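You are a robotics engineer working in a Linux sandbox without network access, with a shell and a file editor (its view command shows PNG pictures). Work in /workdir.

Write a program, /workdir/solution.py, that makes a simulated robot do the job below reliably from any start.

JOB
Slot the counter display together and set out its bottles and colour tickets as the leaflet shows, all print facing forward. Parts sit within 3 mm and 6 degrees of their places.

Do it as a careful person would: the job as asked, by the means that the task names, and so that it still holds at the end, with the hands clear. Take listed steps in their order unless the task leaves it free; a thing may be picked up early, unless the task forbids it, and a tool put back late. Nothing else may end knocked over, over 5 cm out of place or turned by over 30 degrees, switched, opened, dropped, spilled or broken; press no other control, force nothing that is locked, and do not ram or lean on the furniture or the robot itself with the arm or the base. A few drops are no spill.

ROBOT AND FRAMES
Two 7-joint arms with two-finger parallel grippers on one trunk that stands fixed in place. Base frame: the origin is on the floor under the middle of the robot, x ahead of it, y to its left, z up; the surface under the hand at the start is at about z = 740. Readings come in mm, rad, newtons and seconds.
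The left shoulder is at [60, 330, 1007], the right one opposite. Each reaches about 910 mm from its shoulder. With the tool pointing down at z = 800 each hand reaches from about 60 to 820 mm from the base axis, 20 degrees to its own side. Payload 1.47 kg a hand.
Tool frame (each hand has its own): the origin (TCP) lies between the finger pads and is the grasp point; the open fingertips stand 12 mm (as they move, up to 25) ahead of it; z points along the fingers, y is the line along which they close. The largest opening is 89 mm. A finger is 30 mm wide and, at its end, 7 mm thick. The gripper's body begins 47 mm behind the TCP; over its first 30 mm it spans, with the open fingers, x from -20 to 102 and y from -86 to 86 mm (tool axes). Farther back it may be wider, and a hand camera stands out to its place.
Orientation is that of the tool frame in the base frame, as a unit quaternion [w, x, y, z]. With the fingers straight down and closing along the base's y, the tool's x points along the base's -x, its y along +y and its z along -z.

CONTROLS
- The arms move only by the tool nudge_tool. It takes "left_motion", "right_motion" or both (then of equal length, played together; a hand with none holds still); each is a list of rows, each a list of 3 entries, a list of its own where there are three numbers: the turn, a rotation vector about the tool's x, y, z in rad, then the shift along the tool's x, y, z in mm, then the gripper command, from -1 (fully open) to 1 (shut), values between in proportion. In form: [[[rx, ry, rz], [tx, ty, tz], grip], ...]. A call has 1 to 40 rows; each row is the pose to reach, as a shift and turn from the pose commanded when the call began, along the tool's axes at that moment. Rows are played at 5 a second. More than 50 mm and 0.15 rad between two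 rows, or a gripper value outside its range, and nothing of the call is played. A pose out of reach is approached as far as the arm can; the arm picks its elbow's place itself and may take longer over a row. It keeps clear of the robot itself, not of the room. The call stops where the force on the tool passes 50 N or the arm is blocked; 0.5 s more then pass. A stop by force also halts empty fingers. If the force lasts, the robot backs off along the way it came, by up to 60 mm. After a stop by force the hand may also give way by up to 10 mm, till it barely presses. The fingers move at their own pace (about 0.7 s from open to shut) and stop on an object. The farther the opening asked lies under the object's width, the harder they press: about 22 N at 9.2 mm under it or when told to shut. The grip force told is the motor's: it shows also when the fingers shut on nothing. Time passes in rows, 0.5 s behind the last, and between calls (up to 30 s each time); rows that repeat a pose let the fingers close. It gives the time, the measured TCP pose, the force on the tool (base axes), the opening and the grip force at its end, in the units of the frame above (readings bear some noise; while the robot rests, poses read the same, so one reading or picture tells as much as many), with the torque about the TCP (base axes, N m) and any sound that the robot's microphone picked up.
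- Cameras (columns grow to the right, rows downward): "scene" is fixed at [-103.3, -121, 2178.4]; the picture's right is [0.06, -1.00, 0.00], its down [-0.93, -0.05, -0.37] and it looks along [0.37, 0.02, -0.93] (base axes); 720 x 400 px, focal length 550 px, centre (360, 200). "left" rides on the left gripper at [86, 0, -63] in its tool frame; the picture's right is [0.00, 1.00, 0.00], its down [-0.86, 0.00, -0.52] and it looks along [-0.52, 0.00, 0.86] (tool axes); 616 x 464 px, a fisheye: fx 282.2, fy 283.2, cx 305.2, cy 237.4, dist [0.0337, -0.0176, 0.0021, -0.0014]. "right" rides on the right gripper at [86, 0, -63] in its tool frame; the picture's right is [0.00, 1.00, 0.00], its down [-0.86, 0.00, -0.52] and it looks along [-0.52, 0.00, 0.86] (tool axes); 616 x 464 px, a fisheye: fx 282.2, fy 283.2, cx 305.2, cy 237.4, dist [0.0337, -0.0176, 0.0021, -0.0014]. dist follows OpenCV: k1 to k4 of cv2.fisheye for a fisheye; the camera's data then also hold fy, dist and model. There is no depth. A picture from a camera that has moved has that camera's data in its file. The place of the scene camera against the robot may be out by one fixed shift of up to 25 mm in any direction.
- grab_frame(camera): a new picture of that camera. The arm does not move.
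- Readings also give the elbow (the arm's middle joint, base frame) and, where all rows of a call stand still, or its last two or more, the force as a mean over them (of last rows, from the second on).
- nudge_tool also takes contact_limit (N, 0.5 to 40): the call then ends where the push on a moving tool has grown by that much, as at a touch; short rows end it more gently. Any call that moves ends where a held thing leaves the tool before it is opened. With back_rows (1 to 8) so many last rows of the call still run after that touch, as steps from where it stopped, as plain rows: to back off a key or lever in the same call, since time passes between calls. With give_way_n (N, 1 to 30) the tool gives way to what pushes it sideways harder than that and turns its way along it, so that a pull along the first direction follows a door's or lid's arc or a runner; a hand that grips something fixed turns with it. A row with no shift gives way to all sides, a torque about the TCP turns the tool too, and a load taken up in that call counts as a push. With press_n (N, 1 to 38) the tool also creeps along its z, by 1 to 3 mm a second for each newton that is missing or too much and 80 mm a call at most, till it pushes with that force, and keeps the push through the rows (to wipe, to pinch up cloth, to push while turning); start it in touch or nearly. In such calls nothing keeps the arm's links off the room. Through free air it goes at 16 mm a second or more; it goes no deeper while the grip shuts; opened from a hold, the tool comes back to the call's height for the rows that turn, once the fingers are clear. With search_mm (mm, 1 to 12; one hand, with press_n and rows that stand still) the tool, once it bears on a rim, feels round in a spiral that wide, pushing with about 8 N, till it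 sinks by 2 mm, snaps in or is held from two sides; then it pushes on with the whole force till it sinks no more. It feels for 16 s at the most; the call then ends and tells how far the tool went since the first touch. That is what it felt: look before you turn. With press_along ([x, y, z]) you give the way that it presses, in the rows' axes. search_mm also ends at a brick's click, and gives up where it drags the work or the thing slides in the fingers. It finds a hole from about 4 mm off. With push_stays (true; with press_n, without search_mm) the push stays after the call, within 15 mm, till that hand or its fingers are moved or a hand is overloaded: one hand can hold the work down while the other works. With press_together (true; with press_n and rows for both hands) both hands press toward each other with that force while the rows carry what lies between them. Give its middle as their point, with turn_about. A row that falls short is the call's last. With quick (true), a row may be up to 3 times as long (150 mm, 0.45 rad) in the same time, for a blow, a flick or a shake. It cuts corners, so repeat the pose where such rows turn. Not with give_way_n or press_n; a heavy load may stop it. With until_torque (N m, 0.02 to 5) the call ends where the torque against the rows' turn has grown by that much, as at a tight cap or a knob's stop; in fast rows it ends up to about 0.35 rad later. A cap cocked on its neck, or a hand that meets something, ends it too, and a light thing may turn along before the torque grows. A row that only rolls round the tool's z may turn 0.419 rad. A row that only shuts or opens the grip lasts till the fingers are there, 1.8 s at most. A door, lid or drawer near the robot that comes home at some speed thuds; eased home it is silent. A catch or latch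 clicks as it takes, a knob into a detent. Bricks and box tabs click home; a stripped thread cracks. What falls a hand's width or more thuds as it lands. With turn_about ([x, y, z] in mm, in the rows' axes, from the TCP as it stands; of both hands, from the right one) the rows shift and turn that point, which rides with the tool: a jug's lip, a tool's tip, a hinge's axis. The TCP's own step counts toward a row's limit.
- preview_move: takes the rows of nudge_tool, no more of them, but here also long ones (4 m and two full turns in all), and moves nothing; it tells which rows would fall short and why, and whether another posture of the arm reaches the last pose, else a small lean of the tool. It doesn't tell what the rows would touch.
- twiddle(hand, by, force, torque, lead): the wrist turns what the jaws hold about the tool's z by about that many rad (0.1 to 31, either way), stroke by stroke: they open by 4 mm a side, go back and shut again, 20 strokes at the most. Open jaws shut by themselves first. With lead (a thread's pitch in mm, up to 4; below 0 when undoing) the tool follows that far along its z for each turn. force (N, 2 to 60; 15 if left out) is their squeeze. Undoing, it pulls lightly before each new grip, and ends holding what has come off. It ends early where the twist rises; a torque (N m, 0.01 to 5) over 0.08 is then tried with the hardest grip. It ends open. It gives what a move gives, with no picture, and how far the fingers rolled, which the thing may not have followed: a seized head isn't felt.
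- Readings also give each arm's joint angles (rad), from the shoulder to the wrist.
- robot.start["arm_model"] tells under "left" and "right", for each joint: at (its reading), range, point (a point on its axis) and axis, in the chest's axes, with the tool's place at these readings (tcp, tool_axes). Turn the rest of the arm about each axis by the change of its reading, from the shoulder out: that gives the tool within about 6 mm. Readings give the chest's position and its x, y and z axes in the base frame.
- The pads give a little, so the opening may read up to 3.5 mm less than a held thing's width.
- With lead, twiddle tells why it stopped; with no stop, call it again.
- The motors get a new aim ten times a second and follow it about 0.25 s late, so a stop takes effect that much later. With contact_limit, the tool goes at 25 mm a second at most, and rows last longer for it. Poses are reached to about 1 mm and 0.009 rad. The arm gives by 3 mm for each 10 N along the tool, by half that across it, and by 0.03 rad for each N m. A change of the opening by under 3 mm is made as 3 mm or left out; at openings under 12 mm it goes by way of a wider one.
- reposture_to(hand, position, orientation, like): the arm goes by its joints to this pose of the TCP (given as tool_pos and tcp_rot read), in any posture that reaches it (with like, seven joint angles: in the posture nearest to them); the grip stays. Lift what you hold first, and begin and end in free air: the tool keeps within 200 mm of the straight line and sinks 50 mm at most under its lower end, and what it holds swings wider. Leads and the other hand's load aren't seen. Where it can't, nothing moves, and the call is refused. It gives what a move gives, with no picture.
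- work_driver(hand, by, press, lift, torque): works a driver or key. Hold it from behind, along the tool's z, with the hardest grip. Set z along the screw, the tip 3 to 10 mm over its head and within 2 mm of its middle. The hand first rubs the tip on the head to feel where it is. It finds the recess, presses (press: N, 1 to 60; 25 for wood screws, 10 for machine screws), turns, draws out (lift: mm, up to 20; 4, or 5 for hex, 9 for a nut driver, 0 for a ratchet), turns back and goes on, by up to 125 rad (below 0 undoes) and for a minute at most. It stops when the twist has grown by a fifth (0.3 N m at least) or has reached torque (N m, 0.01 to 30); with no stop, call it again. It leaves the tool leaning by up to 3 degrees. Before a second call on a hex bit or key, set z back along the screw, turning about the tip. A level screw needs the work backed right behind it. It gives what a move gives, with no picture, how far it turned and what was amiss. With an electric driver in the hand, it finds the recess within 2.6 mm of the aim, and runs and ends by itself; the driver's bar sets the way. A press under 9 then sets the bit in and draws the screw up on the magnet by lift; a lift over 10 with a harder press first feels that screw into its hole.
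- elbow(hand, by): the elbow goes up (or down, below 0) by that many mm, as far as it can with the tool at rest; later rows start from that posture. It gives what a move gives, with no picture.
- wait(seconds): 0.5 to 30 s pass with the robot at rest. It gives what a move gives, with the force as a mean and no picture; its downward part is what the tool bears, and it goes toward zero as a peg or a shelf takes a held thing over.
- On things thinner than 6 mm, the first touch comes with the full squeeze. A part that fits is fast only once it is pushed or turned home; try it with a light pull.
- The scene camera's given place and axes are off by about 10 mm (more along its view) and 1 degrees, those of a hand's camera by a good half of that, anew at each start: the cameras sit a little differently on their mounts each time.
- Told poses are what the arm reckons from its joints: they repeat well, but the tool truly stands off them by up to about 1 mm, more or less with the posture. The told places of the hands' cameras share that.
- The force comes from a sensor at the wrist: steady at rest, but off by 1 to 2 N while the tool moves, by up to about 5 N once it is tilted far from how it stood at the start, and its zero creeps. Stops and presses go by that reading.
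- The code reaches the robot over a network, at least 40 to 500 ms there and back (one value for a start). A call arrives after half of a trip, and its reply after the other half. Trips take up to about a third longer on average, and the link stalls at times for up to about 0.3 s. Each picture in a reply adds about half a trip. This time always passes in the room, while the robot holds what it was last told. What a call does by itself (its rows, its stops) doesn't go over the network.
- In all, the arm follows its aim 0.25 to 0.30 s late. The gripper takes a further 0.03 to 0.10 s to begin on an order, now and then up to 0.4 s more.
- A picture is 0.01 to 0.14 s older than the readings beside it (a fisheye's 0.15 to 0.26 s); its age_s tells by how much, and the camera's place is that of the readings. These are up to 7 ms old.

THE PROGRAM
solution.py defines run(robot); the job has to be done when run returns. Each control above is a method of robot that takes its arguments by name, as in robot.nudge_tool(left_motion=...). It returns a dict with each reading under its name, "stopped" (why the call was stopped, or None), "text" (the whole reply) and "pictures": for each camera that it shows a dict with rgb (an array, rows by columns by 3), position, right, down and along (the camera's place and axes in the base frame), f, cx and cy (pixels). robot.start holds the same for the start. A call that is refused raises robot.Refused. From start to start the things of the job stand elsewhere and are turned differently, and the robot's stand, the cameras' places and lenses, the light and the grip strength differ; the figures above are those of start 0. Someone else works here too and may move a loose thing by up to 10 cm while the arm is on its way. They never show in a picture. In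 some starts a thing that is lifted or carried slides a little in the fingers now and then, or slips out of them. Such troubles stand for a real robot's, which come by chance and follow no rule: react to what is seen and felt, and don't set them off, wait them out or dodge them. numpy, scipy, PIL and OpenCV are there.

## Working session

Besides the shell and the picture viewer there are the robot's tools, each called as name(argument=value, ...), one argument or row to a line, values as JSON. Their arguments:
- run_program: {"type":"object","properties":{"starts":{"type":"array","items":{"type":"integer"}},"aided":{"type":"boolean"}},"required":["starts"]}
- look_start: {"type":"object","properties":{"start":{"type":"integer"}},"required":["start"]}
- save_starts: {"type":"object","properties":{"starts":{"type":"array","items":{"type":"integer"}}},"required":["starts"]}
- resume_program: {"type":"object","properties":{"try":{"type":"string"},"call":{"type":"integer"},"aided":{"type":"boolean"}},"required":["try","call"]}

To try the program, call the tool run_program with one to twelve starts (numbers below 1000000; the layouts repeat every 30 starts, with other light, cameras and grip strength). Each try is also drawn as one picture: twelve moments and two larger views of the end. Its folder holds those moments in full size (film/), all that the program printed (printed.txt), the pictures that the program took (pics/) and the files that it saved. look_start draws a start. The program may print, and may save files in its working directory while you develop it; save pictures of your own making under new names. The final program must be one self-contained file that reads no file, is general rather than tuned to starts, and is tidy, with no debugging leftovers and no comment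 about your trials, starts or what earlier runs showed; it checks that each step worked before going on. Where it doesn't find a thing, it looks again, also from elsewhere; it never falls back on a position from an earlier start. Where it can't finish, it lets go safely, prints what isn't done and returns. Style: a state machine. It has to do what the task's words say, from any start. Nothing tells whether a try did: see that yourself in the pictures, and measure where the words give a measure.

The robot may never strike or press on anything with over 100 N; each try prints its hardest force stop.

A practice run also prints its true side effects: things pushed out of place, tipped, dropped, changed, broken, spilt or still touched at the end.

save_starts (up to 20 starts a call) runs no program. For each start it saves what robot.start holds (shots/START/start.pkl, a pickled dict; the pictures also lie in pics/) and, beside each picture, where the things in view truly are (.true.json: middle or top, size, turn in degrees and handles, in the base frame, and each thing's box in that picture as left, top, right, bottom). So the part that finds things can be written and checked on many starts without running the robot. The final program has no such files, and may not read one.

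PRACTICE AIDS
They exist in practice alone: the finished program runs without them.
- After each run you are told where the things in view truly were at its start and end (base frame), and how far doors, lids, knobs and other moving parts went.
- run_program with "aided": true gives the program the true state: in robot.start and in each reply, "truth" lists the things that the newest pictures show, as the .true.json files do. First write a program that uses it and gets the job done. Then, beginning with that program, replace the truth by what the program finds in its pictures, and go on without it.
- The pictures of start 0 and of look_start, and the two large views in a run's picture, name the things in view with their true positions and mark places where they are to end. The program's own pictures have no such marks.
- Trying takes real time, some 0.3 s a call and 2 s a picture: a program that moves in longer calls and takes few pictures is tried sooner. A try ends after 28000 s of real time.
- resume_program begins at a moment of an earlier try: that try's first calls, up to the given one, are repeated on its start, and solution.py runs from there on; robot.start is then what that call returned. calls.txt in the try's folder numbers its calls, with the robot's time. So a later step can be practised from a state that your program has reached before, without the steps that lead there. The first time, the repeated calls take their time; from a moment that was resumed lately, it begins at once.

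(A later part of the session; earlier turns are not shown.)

View /workdir/runs/016_start0/film.png

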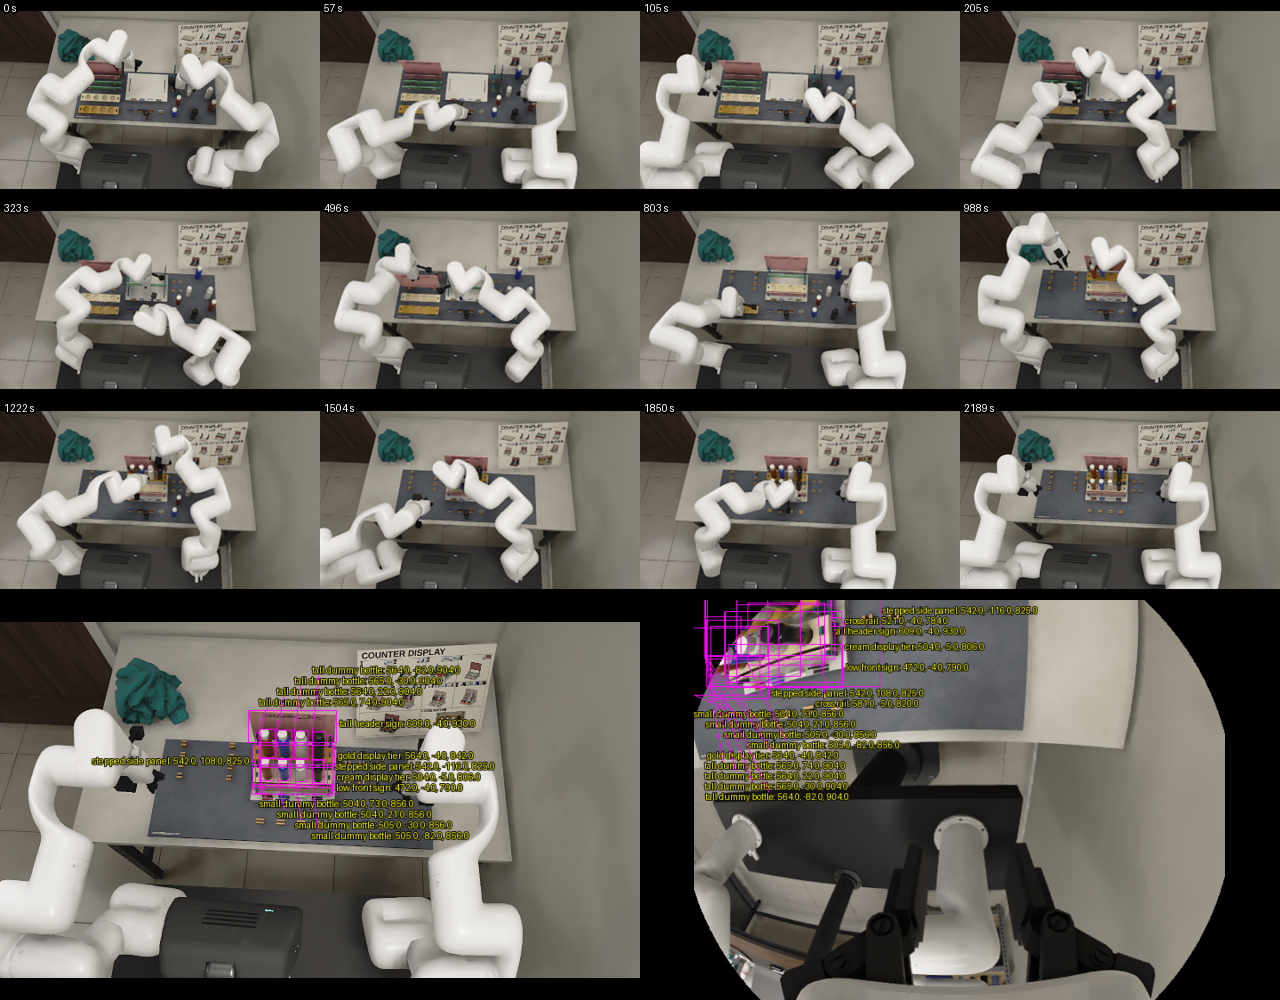

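```bash
cd /workdir; cat runs/016_start0/log.txt | cut -c1-190 | awk '$1>=1519' | grep -v "  low" ; echo; cat runs/016_start0/log.txt | cut -c1-190 | awk '$1>=1160 && $1<=1332' | grep "low"| head -50; cat w/off.py; ls runs/016_start0/pics | tail -8
```

```text
1519 #877 f62 inspect 2 0.65 moved [ 1.2 -2.  -0.4] [-0.9 -0.7  0.3] [-29.   25.6  38.3] r[-0.  0.  0.] err [-0.6  0.1  0.6] tilt 0
1519 #877 misfit 0.67 0.05
1519 #877 == approach small white bottle real 2506
1519 #877 plan small white bottle 5208 [((0.0), 'right', [-3.0, 1.0, 113.0], 165, 165, 12, 0)]
1526 #881 f63 hover 1 0.8 moved [-0.6 -0.3  0.6] [ 0.  -0.2 -0. ] [ -34.4 -262.1  -17.8] r[ 0.2 -0.1 -0. ] err [-1.   0.3  0. ] tilt 0
1534 #885 closed 26.9 26.4 [-0.4, -0.6, 0.5]
1584 #906 f64 held 3 0.78 moved [ 0.7 -0.5  0.4] [-0.  -0.2  0. ] err [-0.2 -0.3 -0. ] tilt 0
1595 #914 f65 held 1 0.79 moved [-0.1 -0.1  0.3] [-0.3 -0.7 -0. ] err [-1.5 -0.   1.1] tilt 0
1603 #921 f66 inspect 2 0.8 moved [-0.1 -0.4 -0.3] [ 0.1  0.4 -0.1] [-28.5 -25.9  38.6] r[ 0.  -0.2  0. ] err [-0.2 -0.4  0.8] tilt 0
1603 #921 misfit 0.63 0.2
1603 #921 == approach small black bottle real 2634
1603 #921 plan small black bottle 7728 [((0.0), 'right', [-3.0, -1.0, 113.0], -165, -165, 12, 0)]
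1616 #926 f67 hover 1 0.62 moved [-1.1 -0.3  0.2] [ 0.1  0.  -0. ] [-199.5  -12.2  -18.4] r[ 0.2 -0.  -0. ] err [-1.2  0.   0.2] tilt 0
1623 #930 closed 26.4 26.4 [-0.4, -1.3, 3.3]
1666 #953 f68 held 3 0.54 moved [ 1.1  0.5 -0.5] [ 0.1 -0.   0. ] err [-0.3  0.4  0.8] tilt 0
1677 #961 f69 held 1 0.35 moved [ 0.7  0.1 -1. ] [ 0.1 -0.6  0. ] err [-0.5 -0.1 -0.2] tilt 0
1685 #968 f70 inspect 2 0.54 moved [-0.5 -0.1 -0.1] [-0.   0.1 -0.2] [-27.7 -77.5  37.6] r[ 0.2 -0.6 -0. ] err [-0.8 -0.2 -0.3] tilt 0
1685 #968 misfit 0.59 0.66
1685 #968 == approach amber ticket real 2749
1685 #968 plan amber ticket 18 [((3.8), 'right', [-11.0, 0.0, 41.0], -1, 0, 14, 0)]
1704 #978 f71 hover 1 0.8 moved [-0.   0.5 -0.1] [-0.  -0.4  0.2] [-160.3  -31.6  -18.7] r[-0.  -0.9 -0.4] 
1711 #982 closed 33.9 34 [-0.4, -0.8, 0.6]
1735 #1001 f72 held 3 0.8 moved [-0.6  0.2  0.2] [ 0.1 -0.4 -0. ] 
1750 #1012 f73 held 1 0.0 moved [-0.  0.  0.] [-0.  0. -0.] 
1758 #1019 f74 inspect 2 0.75 moved [-0.2  0.5  1.3] [-0.  -0.1  0.5] [-84.   78.5 -11.8] r[-0.2 -0.2  0.4] 
1758 #1019 misfit 1.86 0.44
1758 #1019 == approach blue ticket real 2873
1758 #1019 plan blue ticket 16 [((3.8), 'right', [-6.0, 0.0, 41.0], 0, 0, 14, 0)]
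1763 #1023 f75 hover 1 0.81 moved [ 0.2  0.3 -0.1] [-0.  -0.6  0.5] [-160.1   96.5  -18.6] r[ 0.  -1.3  0.5] 
1770 #1027 closed 33.9 34 [-0.4, -0.6, 0.5]
1803 #1047 f76 held 3 0.77 moved [-0.5 -0.   0.2] [-0.  -0.3  0. ] err [ -0.8 -53.1  30.6] tilt 0
1816 #1056 f77 held 1 0.5 moved [-1.   0.  -1.4] [ 0. -0. -0.] err [ -1.7 -52.7  -0.9] tilt 0
1823 #1063 f78 inspect 2 0.81 moved [1.  0.2 1.5] [ 0.  -0.2 -0. ] [-83.9  26.  -11.9] r[ 0.2 -0.  -0.2] err [ -0.7 -52.6   0.5] tilt 0
1823 #1063 misfit 1.86 0.2
1823 #1063 == approach white ticket real 2996
1823 #1063 plan white ticket 16 [((5.7), 'left', [-6.0, 0.0, 41.0], 0, 0, 14, 0)]
1837 #1069 f79 hover 1 0.76 moved [0.1 0.5 0.2] [0.1 0.6 0.2] [-160.7  -95.8  -18.3] r[0.1 0.5 0.5] err [ -77.3 -174.3   -5.9] tilt 0
1844 #1073 closed 33.9 34 [1.0, -0.2, 0.5]
1901 #1104 f80 held 3 0.68 moved [-2.5 -0.2  1.5] [-0.  -0.6 -0. ] 
1969 #1157 TROUBLE the white ticket does not go in
1969 #1157 == recover white ticket real 3312
2055 #1198 f81 held 3 0.77 moved [ 2.   0.2 -0.6] [ 0. -1.  0.] 
2066 #1206 f82 held 1 0.37 moved [  1.4   0.  -18.6] [  0.  -14.2   0. ] 
2074 #1213 f83 inspect 2 0.73 moved [ 2.8  0.2 18.6] [-0.2 14.  -0.1] [-84.5 -25.8 -11.6] r[-0.  -0.1 -0.1] 
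2074 #1213 misfit 1.65 0.1
2074 #1213 == approach black ticket real 3527
2074 #1213 plan black ticket 18 [((5.1), 'right', [-10.0, 0.0, 40.0], 0, 0, 8, 0)]
2089 #1220 f84 hover 1 0.79 moved [0.3 0.1 0. ] [-0.  -0.5 -0. ] [-160.5   32.2  -19.1] r[ 0.  -0.1 -0.3] 
2096 #1224 closed 33.9 34 [-2.6, -0.4, 1.3]
2149 #1255 f85 held 3 0.78 moved [0.2 0.3 1. ] [ 0.  -1.3  0. ] 
2162 #1264 f86 held 1 0.5 moved [0.2 0.  0.3] [ 0. -0. -0.] 
2169 #1271 f87 inspect 2 0.84 moved [0.1 0.8 0.2] [0.2 0.1 0.3] [-83.4 -77.6 -11.3] r[-0.2  0.1  0.1] 
2169 #1271 misfit 1.54 0.2
2169 #1271 == review black ticket real 3699
2169 #1271 == stop black ticket real 3699
2189 #1282 END [] troubles 2 pics 162 real 3718

1174 #653   low 2 [0. 0.] MET [-0.1  0.1  5.5] [-0.  1. -1.]
1176 #654   low 2.0 [0. 0.] MET [0.1 0.1 5.5] [-0.  1. -1.]
1180 #657   low 2.0 [0.7 0. ] MET [ 1.7 -0.2  5. ] [-0.  1. -1.]
1184 #660   low 2.0 [-0.7  0. ] MET [-0.7 -0.3  5.4] [-0.  1. -1.]
1187 #663   low 2.0 [0.  0.7] MET [0.5 0.9 5.2] [-0.  1. -1.]
1191 #666   low 2.0 [ 0.  -0.7] MET [ 0.2 -1.2  5. ] [ 1. -7. -1.]
1195 #669   low 2.0 [0.6 0.6] MET [0.2 0.6 5.4] [-2.  1.  1.]
1199 #672   low 2.0 [ 0.6 -0.6] MET [ 0.8 -0.4  5. ] [-2.  1.  1.]
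1203 #675   low 2.0 [-0.6  0.6] MET [-1.4  1.3  5.2] [ 6.  2. -1.]
1206 #678   low 2.0 [-0.6 -0.6] MET [-0.3 -0.7  5.4] [-1. -7. -1.]
1210 #681   low 2.0 [1.4 0. ] MET [1.4 0.5 4.9] [-2.  3. -1.]
1214 #684   low 2.0 [-1.4  0. ] MET [-1.7  0.2  5.4] [-2.  3. -1.]
1218 #687   low 2.0 [0.  1.4] MET [0.3 1.1 5.3] [ 5. -6. -1.]
1222 #690   low 2.0 [ 0.  -1.4] MET [-0.5 -1.2  4.8] [5. 4. 9.]
1226 #693   low 2.0 [2.1 0. ] MET [ 1.5 -0.2  4.8] [-3. -3. -1.]
1230 #696   low 2.0 [-2.1  0. ] MET [-1.7 -0.4  5.4] [-3. -5. -1.]
1234 #699   low 2.0 [0.  2.1] MET [0.2 1.7 5.7] [-4.  4. -1.]
1238 #702   low 2.0 [ 0.  -2.1] MET [ 1.1 -1.8  3.9] [ 6.  0. -1.]
1270 #721   low 2 [0. 0.] MET [ 0.6 -0.2  5.8] [-0. -1. -2.]
1271 #722   low 2.3 [0. 0.] MET [ 0.4 -0.1  5.8] [ 0.  1. -2.]
1275 #725   low 2.3 [0.7 0. ] MET [0.6 0.1 6. ] [ 0.  1. -2.]
1278 #728   low 2.3 [-0.7  0. ] MET [-0.4 -0.2  6.1] [-0. -1. -2.]
1282 #731   low 2.3 [0.  0.7] MET [0.5 0.1 6. ] [-0. -5.  8.]
1285 #734   low 2.3 [ 0.  -0.7] MET [-0.2 -0.7  5.8] [-1.  5. -0.]
1289 #737   low 2.3 [0.6 0.6] MET [0.9 0.3 6. ] [-3.  3. -0.]
1292 #740   low 2.3 [ 0.6 -0.6] MET [ 0.8 -0.1  5.8] [-1.  5. -0.]
1296 #743   low 2.3 [-0.6  0.6] MET [-1.2  0.4  6.3] [-1. -5. -2.]
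1300 #746   low 2.3 [-0.6 -0.6] MET [-0.1 -1.2  5.9] [-1. -7. -2.]
1304 #749   low 2.3 [1.4 0. ] MET [1.4 0.1 5.8] [ 9.  4. -3.]
1307 #752   low 2.3 [-1.4  0. ] MET [-1.4 -0.2  6.2] [-1.  5.  8.]
1311 #755   low 2.3 [0.  1.4] MET [0.  1.6 6.1] [ 1.  5. -0.]
1315 #758   low 2.3 [ 0.  -1.4] MET [ 0.6 -2.3  5.9] [-1. -5. -2.]
1319 #761   low 2.3 [2.1 0. ] MET [ 3.7 -1.   3.1] [-3. -7. -2.]
1320 #762   low 2 [2.1 0. ] MET [1.5 0.7 3.5] [ 2. -2. -2.]
1323 #764   low -2.5 [2.1 0. ] MET [ 2.4 -0.5 -0.1] [0. 1. 6.]
"""offline helpers: S = solution namespace; pics(run); load(run, fNNN); overlay"""
import sys,glob,json,pickle,os,types,numpy as np,cv2
sys.path.insert(0,'/workdir/src'); import build
S=types.ModuleType('S'); exec(compile(build.source(True),'/workdir/solution.py','exec'),S.__dict__)
S.DEV.note=lambda *a: print(*a) if S.DEV.loud else None
S.DEV.loud=True; S.DEV.save=False
def rd(run):
    if os.path.isdir(str(run)): return run
    g=sorted(glob.glob(f'/workdir/runs/{run}*')) if '_' not in run else sorted(glob.glob('/workdir/runs/%s*start%s'%tuple(run.split('_'))))
    return g[0]
def pic(path):
    j=json.load(open(path[:-4]+'.json')); j=j.get('camera',j) if isinstance(j.get('camera'),dict) else j
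    p={k:(np.array(v) if isinstance(v,list) else v) for k,v in j.items()}
    p['rgb']=cv2.imread(path)[...,::-1].copy(); p['hand']=path.split('_')[-1][:-4]; return p
def picfiles(run): return [None]+[f for f in sorted(glob.glob(rd(run)+'/pics/*.png'),key=lambda f:int(os.path.basename(f).split('_')[0])) if not os.path.basename(f).startswith('000')]
class Fake:
    class Refused(Exception): pass
    def __init__(s,i=0): s.start=pickle.load(open(f'/workdir/shots/{i}/start.pkl','rb'))
def job(i=0): return S.Job(Fake(i))
def load(run,k):
    d=pickle.load(open(glob.glob(rd(run)+f'/f{k:03d}_*.pkl')[0],'rb')); J=job(); F=picfiles(run); V=[]
    J.link.reading={**J.link.reading,**d['reading']}
    for t in [J.base,*J.things]: t.pose=d['poses'][t.name]
    for v in d['views']:
        cam=getattr(J,v['hand']).camera; cam.mount=v['mount']; cam.balance=v['balance']
        p=pic(F[v['index']]); assert np.linalg.norm(p['position']-v['told'][:3,3])<.5,(p['position'],v['told'])
        w=S.View(p,cam,v['robot']); w.told=v['told']; w.error=v['error']; w.index=v['index']; w.raw=p['rgb']; V.append(w)
    J.by={t.name:t for t in [J.base,*J.things]}
    return J,V,[J.by[n] for n in d['things']],d
def overlay(v,things,solids,scale=2,crop=None,reach=2,edges=True,raw=False):
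    img=np.clip(v.rgb*215,0,255).astype(np.uint8) if not raw else v.raw
    x0=y0=0
    if crop is not None:
        x0,y0,x1,y1=[int(c) for c in crop]; pad=cv2.copyMakeBorder(img,400,400,400,400,0); img=pad[y0+400:y1+400,x0+400:x1+400]
    img=cv2.resize(img,None,fx=scale,fy=scale,interpolation=cv2.INTER_CUBIC)
    def P(p): return tuple(int(round(c*16)) for c in (p-[x0,y0]+.5)*scale-.5)
    for t in things:
        if t.pose is None: continue
        o=solids(t); w,pts,n=S.visible(v,t,o)
        if not len(w): continue
        _,local,_,seen,across=S.trace(v,t,o,reach)
        px=v.project(S.carried(t.pose,local)); good=abs(((seen-px)*across).sum(1))<1.1
        for p in v.project(pts):
            ok=len(px) and (np.linalg.norm(px[good]-p,axis=1)<.01).any()
            cv2.circle(img,P(p),int(16*(1 if scale<3 else 1.5)),(0,200,0) if ok else (255,0,0),-1,cv2.LINE_AA,4)
    return img
def focus(v,t,margin=25,size=None):
    p=v.project(S.carried(t.pose,t.shape.points.astype(float))); p=np.clip(p,0,[616,464]); c=(p.min(0)+p.max(0))/2; h=(size or (p.max(0)-p.min(0)).max()/2+margin)
    return [*(c-h),*(c+h)]
def upright(v,img):
    a=v.pose[:3,:3].T@[0,0,1]; b=v.pose[:3,:3].T@[1,0,0]
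    d=a[:2] if np.hypot(*a[:2])>.35 else b[:2]
    k=int(round(np.degrees(np.arctan2(d[0],-d[1]))/90))%4
    return np.ascontiguousarray(np.rot90(img,k))
def sheet(imgs,path='/workdir/w/a.png',cols=2):
    h=max(i.shape[0] for i in imgs); w=max(i.shape[1] for i in imgs); cols=min(cols,len(imgs)); rows=-(-len(imgs)//cols)
    out=np.zeros((rows*h,cols*w,3),np.uint8)
    for k,i in enumerate(imgs): out[k//cols*h:k//cols*h+i.shape[0],k%cols*w:k%cols*w+i.shape[1]]=i
    cv2.imwrite(path,out[...,::-1])
if __name__=='__main__':
    # off.py run f1 f2 ... : zoomed overlays of the first thing in each dump
    run=sys.argv[1]; imgs=[]; size=int(os.environ.get('SZ',520))
    for k in sys.argv[2:]:
        J,V,T,d=load(run,int(k))
        for v in V:
            if os.environ.get('FULL'): imgs.append(upright(v,overlay(v,T,J.solids,size/616))); continue
            c=focus(v,T[0]); imgs.append(upright(v,overlay(v,T,J.solids,size/(int(c[2])-int(c[0])),c)))
    sheet(imgs,cols=int(os.environ.get('COLS',3)))
976_left.json
976_left.png
982_left.json
982_left.png
983_right.json
983_right.png
988_right.json
988_right.png
```

```bash
cd /workdir/w; ls ../runs/016_start0 | grep -v "^f[0-9]"; grep -il ticket ../runs/016_start0/pics/*.json | head; SZ=500 COLS=3 python off.py 016_0 85 87; cat ../runs/016_start0/printed.txt | head
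```

```text
calls.log
calls.txt
film
film.png
log.txt
pics
printed.txt
solution.py
states.pkl
the display is complete
```

View /workdir/w/a.png

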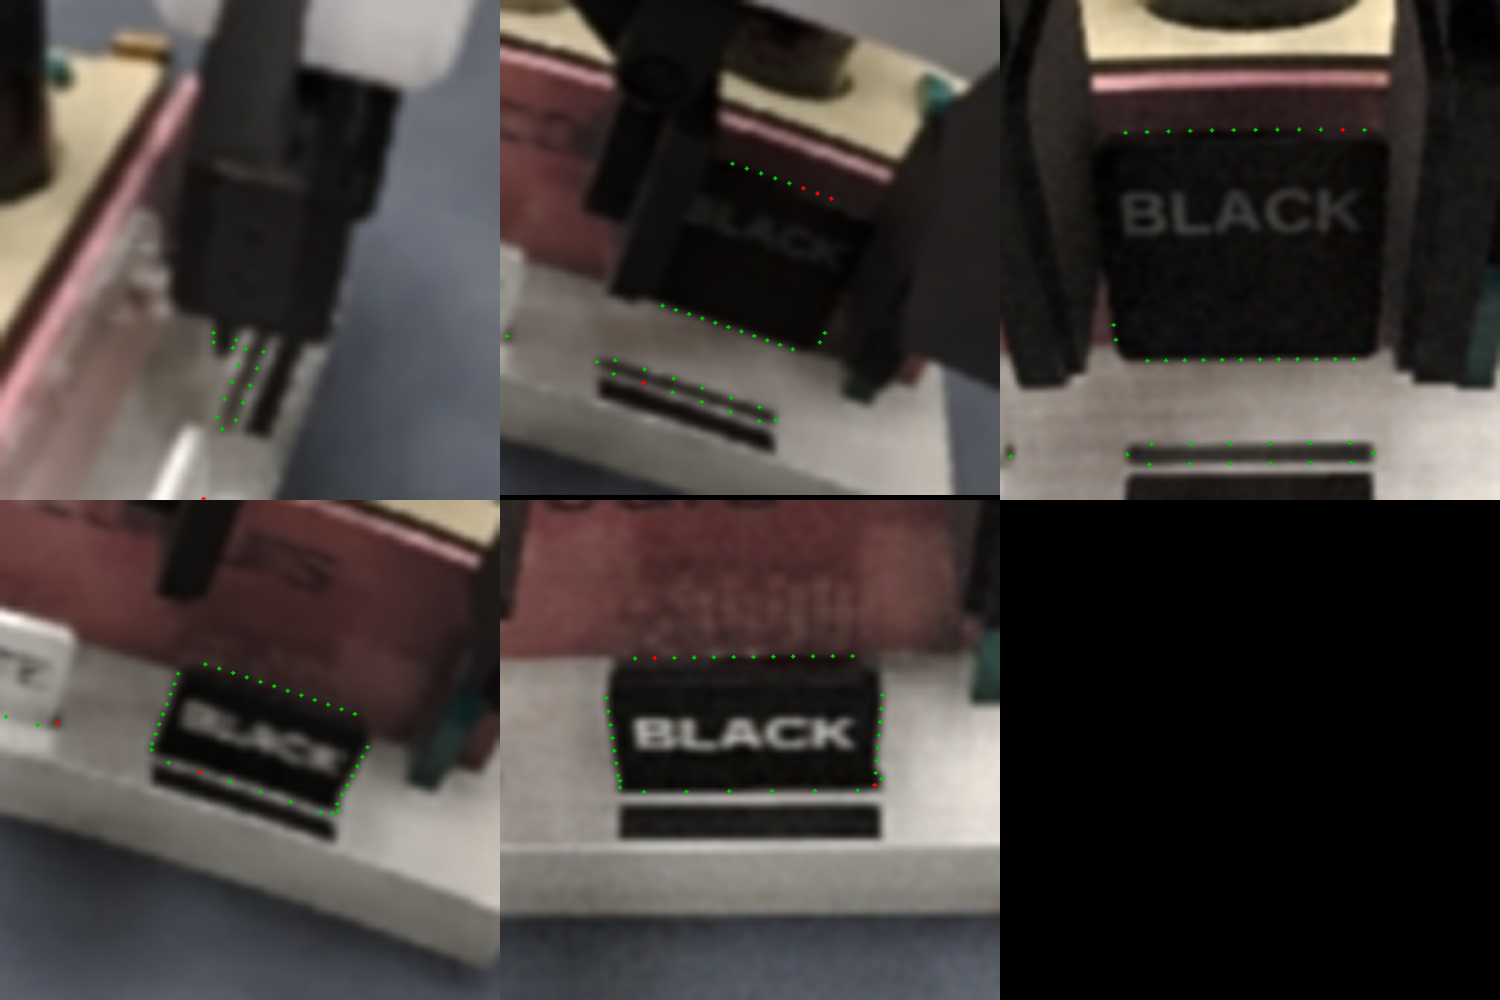

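```bash
cd /workdir; cat runs/016_start1/log.txt | cut -c1-170 | grep -v "  low" | grep -v "closed\|misfit\|== approach" | head -150
```

```text
   2 #1 begin
  26 #9 base [0.83, 0.38, 0.22]
  26 #9 == survey  real 29
 133 #67 found left side panel [0.58, 0.62] [  19.3 -215.7  -18.4] r[0.2 0.1 0.2] err [-0.2 -0.7 -0.7] tilt 0
 133 #67 found right side panel [0.58] [  19.4 -169.8  -18.2] r[0.3 0.2 0.1] err [ 0.1 -0.9 -0.4] tilt 0
 133 #67 found middle rail [0.84] [-18.6 289.8 -18.1] r[ 0.  -0.4  0. ] err [ 0.2 -1.  -0.5] tilt 0
 133 #67 found rear rail [0.85] [ 19.6 289.8 -18.5] r[-0. -1. -0.] err [ 0.2 -0.9 -0.9] tilt 0
 133 #67 found front sign [0.91] [ 57.5 289.9 -17.6] r[ 0.  -0.2 -0. ] err [ 0.3 -0.9 -0.1] tilt 0
 133 #67 found header sign [0.92] [ 96.7 290.  -18.8] r[ 0.2 -3.5 -0. ] err [-0.4 -1.  -1.4] tilt 2
 133 #67 found cream tier [0.3] None
 133 #67 found gold tier [0.79] [-173.5  300.2  -18.4] r[-0.   0.1  6. ] err [ 0.3 -0.3 -0.7] tilt 0
 133 #67 found tall amber bottle [0.66, 0.19] [  -5.8 -367.2  -17.5] r[-0.2 -0.1  0. ] err [-0.7 -0.7 -0.2] tilt 0
 133 #67 found tall blue bottle [0.78] [  59.4 -288.   -17.5] r[ 0.  -0.2  0. ] err [-0.5 -0.8 -0.3] tilt 0
 133 #67 found tall white bottle [0.71] [-119.7 -283.8  -17.9] r[-0.  -0.1  0. ] err [-0.5 -0.4 -0.5] tilt 0
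 133 #67 found tall black bottle [0.33, 0.44] [ -85.6 -445.4   -8.1] r[ 78.4  65.2 -76.1] err [-0.2 -1.5 -2. ] tilt 91
 133 #67 found small amber bottle [0.68] [-125.8  -79.1  -17.3] r[ 0.2 -0.1  0. ] err [-0.3 -0.8  0.5] tilt 0
 133 #67 found small blue bottle [0.74] [-181.6 -159.9  -17.8] r[0.1 0.  0. ] err [-0.2 -0.5  0.1] tilt 0
 133 #67 found small white bottle [0.79] [-118.8 -396.8  -18.7] r[ 0.   0.1 -0. ] err [-0.5 -0.4 -0.7] tilt 0
 133 #67 found small black bottle [0.82] [  96.4 -408.   -18.6] r[-0.3 -0.1 -0. ] err [-0.5 -1.6 -0.8] tilt 0
 133 #67 found amber ticket [0.0, 0.0, 0.76] [-160.7  -32.1  -18. ] r[ 0.   0.4 -0.2] 
 133 #67 found blue ticket [0.65, 0.0, 0.0] [-160.5   95.7  -17.6] r[-0.  -1.2 -0.9] 
 133 #67 found white ticket [0.23, 0.7] [-163.9  -96.   -17.6] r[ 0.   5.2 -0.8] 
 133 #67 found black ticket [0.62] [-160.4   31.9  -18.4] r[ 0.  -0.6 -1.3] 
 133 #67 cal 0.93 8 7 [682.57  94.25 765.74] [-0.4  1.2 -1.1] [ 0.  -3.5  4.1  4.4 -5.8 -4.8] [5.  1.6 6.  3.8 6.3 9.8] view err [0.13 0.16 0.14 0.45 0.42 0.2 ]
 133 #67 == search  real 355
 181 #78 found cream tier [0.0] None
 203 #87 found cream tier [0.42] None
 237 #98 found cream tier [0.0] None
 260 #104 found cream tier [0.0] None
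 260 #104 plan left side panel 70 [((3.9), 'left', [-7.0, 0.0, 74.0], -180, 180, 20, 0)]
 288 #109 f2 hover 1 0.65 moved [ 0.7 -0.6 -0.3] [-0.1  0.  -0.1] [  20.  -216.3  -18.8] r[0.1 0.1 0.1] err [ 0.6 -1.2 -1. ] tilt 0
 335 #130 f3 held 2 0.54 moved [-4.1  0.1 -5.2] [0.1 3.  0.2] err [-0.  -0.1 -0.3] tilt 4
 346 #138 f4 held 1 0.59 moved [-0.2 -0.   0.1] [-0.   1.5  0. ] err [ 1.3 -0.5 -1.5] tilt 1
 354 #145 f5 inspect 2 0.69 moved [-0.5 -0.3 -0.5] [ 0.2 -1.3  0. ] [  9.3 111.9 -12.6] r[ 0.2  0.1 -0.1] err [ 0.2 -1.1 -0.9] tilt 0
 354 #145 plan right side panel 83 [((0.2), 'right', [20.0, 0.0, 73.0], -180, 180, 10, 0)]
 377 #153 f6 hover 1 0.44 moved [-0.2 -0.3 -0.1] [-0.1 -0.  -0.3] [  19.3 -170.1  -18.3] r[ 0.2  0.1 -0.3] err [-0.1 -1.  -0.5] tilt 0
 405 #170 f7 held 2 0.83 moved [-0.2 -0.7  0.4] [-0.2 -0.4 -0.1] err [-0.7 -0.5 -0.5] tilt 0
 416 #178 f8 held 1 0.67 moved [-2.4 -0.1  0.9] [-0.   0.1 -0. ] err [-2.1  0.1  0.9] tilt 0
 424 #185 f9 inspect 2 0.51 moved [ 1.  -0.7 -1.5] [-0.3  0.1 -0.3] [   8.4 -112.5  -12.4] r[-0.1 -0.  -0.5] err [-1.1 -1.1 -0.6] tilt 0
 424 #185 plan middle rail 406 [((0.5), 'left', [0.0, 0.0, 35.0], 90, 90, 0, 0)]
 443 #190 f10 hover 1 0.91 moved [-0.3 -0.9 -0.1] [-0.  -0.3 -0. ] [-18.9 288.9 -18.2] r[ 0.  -0.7 -0. ] err [-0.2 -1.9 -0.6] tilt 0
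 473 #207 f11 held 2 0.85 moved [-0.1  0.3 -0.3] [-0.3 -0.3 -0.1] err [-0.1 -0.7  0.1] tilt 0 l:0.8 r:-0.1
 487 #217 f12 held 1 0.81 moved [0.1 0.1 0.1] [-0.3 -0.  -0. ] err [-0.6 -0.5 -0.5] tilt 0 l:0.8 r:-0.5
 495 #224 f13 inspect 2 0.92 moved [ 0.1 -0.1 -0.3] [ 0.  -0.3  0.1] [-11.    0.1   1.4] r[-0.2 -0.4 -0.1] err [-0.6 -0.6 -0.8] tilt 0 l:0.5 r:-0.6
 495 #224 plan rear rail 397 [((2.4), 'left', [0.0, 20.0, 38.0], 90, 90, 20, 0)]
 504 #228 f14 hover 1 0.81 moved [-0.9  0.9 -0.1] [-0.   0.7 -0. ] [ 18.7 290.7 -18.6] r[-0.  -0.3 -0. ] err [-0.5 -0.  -1. ] tilt 0
 532 #244 f15 held 2 0.76 moved [-0.2 -1.7 -8.3] [-0.6 -0.2 -0.1] err [ 0.3 -1.  -0.1] tilt 1 l:1.1 r:-0.3
 547 #254 f16 held 1 0.69 moved [ 0.1  0.5 -0.3] [-0.1 -0.1  0. ] err [-0.3  0.  -0.6] tilt 1 l:1.4 r:0.0
 554 #261 f17 inspect 2 0.78 moved [-0.5  0.   0.6] [ 0.2 -0.6  0.2] [48.5 -0.2 38.3] r[-0.1 -0.2 -0.1] err [-0.9  0.  -0.1] tilt 0 l:1.2 r:-0.0
 554 #261 plan header sign 395 [((1.0), 'left', [-0.0, -2.0, 132.0], -90, -90, 10, 0)]
 570 #268 f18 hover 1 0.88 moved [-1.3 -0.  -0. ] [ 0.   1.5 -0. ] [ 95.4 290.  -18.9] r[ 0.2 -2.1 -0. ] err [ 0.5 -1.1 -1.4] tilt 2
 604 #285 f19 held 2 0.89 moved [-0.3 -0.5  0.6] [-0.4  0.1 -0. ] err [ 0.2 -0.3 -1.1] tilt 0
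 643 #312 f20 held 1 0.9 moved [ 0.7  0.2 -1.5] [-0.  -0.3 -0. ] err [ 1.9 -0.5 -2.3] tilt 0
 652 #319 f21 inspect 2 0.83 moved [-3.3 -1.   3.5] [-0.4  0.8 -0.1] [-21.1 289.3 -16.5] r[-0.3  0.6 -0. ] err [-1.3 -1.   1.1] tilt 0
 652 #319 plan front sign 352 [((0.2), 'left', [0.0, 0.0, 37.0], 90, 90, 0, 0)]
 681 #335 f22 hover 1 0.69 moved [-0.4 -0.8 -0. ] [-0.  -0.2  0. ] [ 57.1 289.1 -17.6] r[ 0.  -0.5 -0. ] err [-0.1 -1.8 -0.1] tilt 0
 715 #351 f23 held 2 0.78 moved [-0.5  1.8 -2.2] [-0.2 -0.1  0. ] err [-0.3  0.  -1. ] tilt 0 l:1.2 r:0.4
 730 #361 f24 held 1 0.87 moved [-0.  -0.6 -0.2] [-0.1 -0.   0. ] err [-0.3 -0.4 -0.9] tilt 0 l:1.3 r:0.5
 737 #368 f25 inspect 2 0.74 moved [-0.2  0.2  0.5] [-0.   0.  -0.1] [-61.1  -0.6   1.8] r[-0.2 -0.1 -0. ] err [-0.6 -0.2 -0.4] tilt 0 l:0.6 r:-0.0
 737 #368 plan header sign 463 [((20.1), 'left', [0.0, 96.0, 127.0], 94, 90, 72, 4)]
 750 #373 f26 hover 1 0.66 moved [-0.2 -0.6  0. ] [ 0.  -0.3  0.1] [-21.4 288.6 -16.5] r[-0.3  0.4  0.1] err [-1.9 -1.7  1.2] tilt 0
 760 #378 TROUBLE the header sign does not come free
 760 #378 == recover header sign real 1303
 780 #389 f27 held 2 0.88 moved [-0.9  6.6 -5.4] [ 2.6  0.1 -0.4] err [ 0.1  0.  -0.5] tilt 2 l:0.9 r:-0.1
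 796 #399 f28 held 1 0.88 moved [ 2.3  0.2 -2. ] [ 0.1 -0.5  0.7] err [ 0.6  0.1 -2.2] tilt 0 l:1.5 r:-0.1
 805 #406 f29 inspect 2 0.59 moved [-0.7 -0.4  0.4] [ 0.1 -0.2  0.1] [76.7 -0.5 82.5] r[ 0.  -0.6  0.1] err [-0.3 -0.3 -1.9] tilt 0 l:1.7 r:0.1
 805 #406 plan gold tier 32 [((14.8), 'left', [-19.0, 26.0, 30.0], 96, 90, 0, 0)]
 818 #412 f30 hover 1 0.71 moved [-0.8 -0.  -0.2] [ 0.1  0.  -0.1] [-174.4  300.1  -18.7] r[0.  0.  5.9] err [-0.5 -0.4 -0.9] tilt 0
 851 #430 f31 held 3 0.85 moved [-0.9 -0.6 -0.9] [-0.1  0.2 -0.2] err [-0.8 -0.4 -0.7] tilt 1 l:2.0 r:0.0
 882 #454 f32 held 1 0.92 moved [ 0.2  0.3 -0.2] [-0.1  0.2  0.1] err [-0.6 -0.2 -0.9] tilt 0 l:2.0 r:0.2
 890 #461 f33 inspect 2 0.91 moved [ 0.8  0.1 -1. ] [0.2 1.  0.1] [33.5 -0.4 68.5] r[0.  1.2 0. ] err [ 0.3 -0.1 -1.9] tilt 0 l:1.9 r:0.1
 890 #461 plan tall amber bottle 3456 [((3.0), 'right', [-3.0, -10.0, 137.0], -105, -135, 42, 0)]
 904 #466 f34 hover 1 0.51 moved [ 0.4 -0.3  0.2] [-0.1  0.  -0. ] [  -5.4 -367.6  -17.3] r[-0.3 -0.1  0. ] err [-0.3 -0.9  0.1] tilt 0
 940 #485 f35 held 3 0.57 moved [ 0.2 -0.8 -0.3] [-0.4  0.2  0. ] err [-0.8 -1.3  0.1] tilt 0
 952 #493 f36 held 1 0.48 moved [-0.2 -0.8  0.7] [ 0. -0.  0.] err [-0.5 -1.3  0.2] tilt 0
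 959 #500 f37 inspect 2 0.65 moved [-1.  -0.3 -0.6] [-0.7  0.6 -0.2] [31.7 76.6 74.4] r[ -0.5   0.7 -30. ] err [-0.5 -1.8 -0.4] tilt 0
 959 #500 plan tall blue bottle 2592 [((1.3), 'right', [-6.0, -6.0, 138.0], -135, -135, 32, 0)]
 969 #505 f38 hover 1 0.48 moved [0.5 0.2 0.6] [ 0.1 -0.   0. ] [  59.9 -287.7  -17. ] r[ 0.1 -0.2  0. ] err [-0.1 -0.6  0.3] tilt 0
1017 #527 f39 held 3 0.54 moved [-1.  -1.3 -1. ] [-0.3  0.5  0. ] err [-0.2 -1.   0.2] tilt 1
1028 #535 f40 held 1 0.34 moved [ 0.2  0.3 13.1] [-0.4  0.5 -0. ] err [ 1.2 -0.4 12.6] tilt 1
1035 #542 f41 inspect 2 0.55 moved [ -0.9   1.2 -13.1] [0.6 0.  0.4] [32.1 26.1 74.3] r[0.3 0.3 0. ] err [ 0.2 -0.9 -0.5] tilt 0
1035 #542 plan tall white bottle 5376 [((0.8), 'right', [-4.0, -7.0, 138.0], -120, -135, 32, 0)]
1043 #546 f42 hover 1 0.59 moved [-0.1 -0.4 -0. ] [0.1 0.1 0. ] [-119.8 -284.2  -18. ] r[ 0.1 -0.1  0. ] err [-0.5 -0.9 -0.5] tilt 0
1072 #562 f43 held 3 0.62 moved [-0.   0.1  0.3] [0.  0.1 0. ] err [-0.5 -0.9  0.5] tilt 0
1085 #572 f44 held 1 0.82 moved [-0.1 -0.1 -1.6] [ 0.1 -0.   0. ] err [-0.6 -1.1 -1.6] tilt 0
1093 #579 f45 inspect 2 0.75 moved [ 0.8 -0.1  0.2] [ 0.  -0.2  0. ] [ 33.4 -27.6  73.3] r[  0.1  -0.1 -15. ] err [-0.1 -1.4 -1.5] tilt 0
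1093 #579 plan tall black bottle 576 [((9.9), 'right', [-16.0, -0.0, 85.0], 79, 105, 80, 0)]
1093 #579 plan tall black bottle 576 [((5.0), 'right', [-16.0, -0.0, 73.0], 79, -90, 80, 0)]
1093 #579 plan tall black bottle 576 []
1093 #579 plan tall black bottle 576 [((13.6), 'right', [-16.0, -0.0, 85.0], 79, -75, 80, 0)]
1093 #579 plan tall black bottle 576 []
1093 #579 plan tall black bottle 576 [((5.4), 'right', [-16.0, -0.0, 73.0], 79, -90, 80, 0)]
1093 #579 plan tall black bottle 576 [((5.8), 'right', [-16.0, -0.0, 85.0], 79, 120, 80, 0)]
1093 #579 plan tall black bottle 576 [((26.6), 'right', [-17.0, -0.0, 75.0], 79, -105, 73, 0)]
1093 #579 plan tall black bottle 576 [((21.3), 'right', [-16.0, -0.0, 85.0], 79, -60, 80, 0)]
1093 #579 plan tall black bottle 576 []
1093 #579 plan tall black bottle 576 [((7.1), 'right', [-16.0, -0.0, 85.0], 79, -90, 80, 0)]
1093 #579 plan tall black bottle 576 []
1093 #579 plan tall black bottle 576 [((3.8), 'right', [-16.0, -0.0, 85.0], 79, -60, 80, 0)]
1093 #579 plan tall black bottle 576 []
1093 #579 plan tall black bottle 576 []
1093 #579 plan tall black bottle 576 []
1093 #579 plan tall black bottle 576 []
1093 #579 plan tall black bottle 576 []
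1093 #579 plan tall black bottle 576 []
1093 #579 plan tall black bottle 576 []
1093 #579 plan tall black bottle 576 []
1093 #579 plan tall black bottle 576 []
1093 #579 plan tall black bottle 576 []
1093 #579 plan tall black bottle 576 []
1093 #579 plan tall black bottle 576 []
1093 #579 plan tall black bottle 576 [((3.8), 'right', [-16.0, -0.0, 85.0], 79, -60, 80, 0)]
1126 #586 f46 hover 1 0.31 moved [-0.3 -0.3  0.5] [ 0.1 -0.4  0. ] [ -85.9 -445.8   -7.9] r[ 78.2  64.8 -76.4] err [-0.7 -1.9 -1.3] tilt 91
1126 #586 == search tall black bottle real 1866
1150 #598 found tall black bottle [0.12, 0.53] [ -87.6 -440.5   -7.6] r[ 76.6  64.7 -76.2] err [-1.3  3.3  0.1] tilt 91
1150 #598 plan tall black bottle 576 [((4.0), 'right', [-17.0, -0.0, 75.0], 80, 105, 73, 0)]
1150 #598 plan tall black bottle 576 [((4.2), 'right', [-17.0, -0.0, 75.0], 80, -90, 73, 0)]
1150 #598 plan tall black bottle 576 []
1150 #598 plan tall black bottle 576 [((13.6), 'right', [-16.0, -0.0, 85.0], 80, -75, 80, 0)]
1150 #598 plan tall black bottle 576 []
1150 #598 plan tall black bottle 576 [((4.5), 'right', [-17.0, -0.0, 75.0], 80, -90, 73, 0)]
1150 #598 plan tall black bottle 576 [((5.0), 'right', [-17.0, -0.0, 75.0], 80, 120, 73, 0)]
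1150 #598 plan tall black bottle 576 [((15.4), 'right', [-17.0, -0.0, 75.0], 80, -105, 73, 0)]
1150 #598 plan tall black bottle 576 [((21.0), 'right', [-17.0, -0.0, 75.0], 80, -60, 73, 0)]
1150 #598 plan tall black bottle 576 [((25.4), 'right', [-17.0, -0.0, 88.0], 80, -45, 73, 0)]
1150 #598 plan tall black bottle 576 [((3.3), 'right', [-17.0, -0.0, 75.0], 80, -30, 73, 0)]
1150 #598 plan tall black bottle 576 []
1150 #598 plan tall black bottle 576 [((3.2), 'right', [-17.0, -0.0, 75.0], 80, -60, 73, 0)]
1150 #598 plan tall black bottle 576 [((36.5), 'right', [-17.0, -0.0, 88.0], 80, -60, 73, 0)]
1150 #598 plan tall black bottle 576 []
1150 #598 plan tall black bottle 576 []
1150 #598 plan tall black bottle 576 [((32.6), 'right', [-17.0, -0.0, 88.0], 80, -60, 73, 0)]
1150 #598 plan tall black bottle 576 []
1150 #598 plan tall black bottle 576 []
1150 #598 plan tall black bottle 576 []
1150 #598 plan tall black bottle 576 []
1150 #598 plan tall black bottle 576 []
1150 #598 plan tall black bottle 576 []
1150 #598 plan tall black bottle 576 []
1150 #598 plan tall black bottle 576 []
1150 #598 plan tall black bottle 576 [((3.2), 'right', [-17.0, -0.0, 75.0], 80, -60, 73, 0)]
1180 #602 f47 hover 1 0.31 moved [ 1.5  3.1 -0.3] [ 1.3 -0.4 -0. ] [ -84.5 -440.6   -9.1] r[ 77.2  63.7 -77.3] err [ 0.4  3.4 -1. ] tilt 91
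1180 #602 == search tall black bottle real 1933
1195 #612 found tall black bottle [0.11, 0.61] [ -88.1 -444.6   -8. ] r[ 77.6  66.  -75.1] err [-1.4 -0.9 -2. ] tilt 91
1195 #612 plan tall black bottle 576 [((9.9), 'right', [-16.0, -0.0, 85.0], 81, 105, 80, 0)]
1195 #612 plan tall black bottle 576 [((5.0), 'right', [-16.0, -0.0, 73.0], 81, -90, 80, 0)]
1195 #612 plan tall black bottle 576 []
1195 #612 plan tall black bottle 576 [((13.6), 'right', [-16.0, -0.0, 85.0], 81, -75, 80, 0)]
1195 #612 plan tall black bottle 576 []
1195 #612 plan tall black bottle 576 [((5.4), 'right', [-16.0, -0.0, 73.0], 81, -90, 80, 0)]
```

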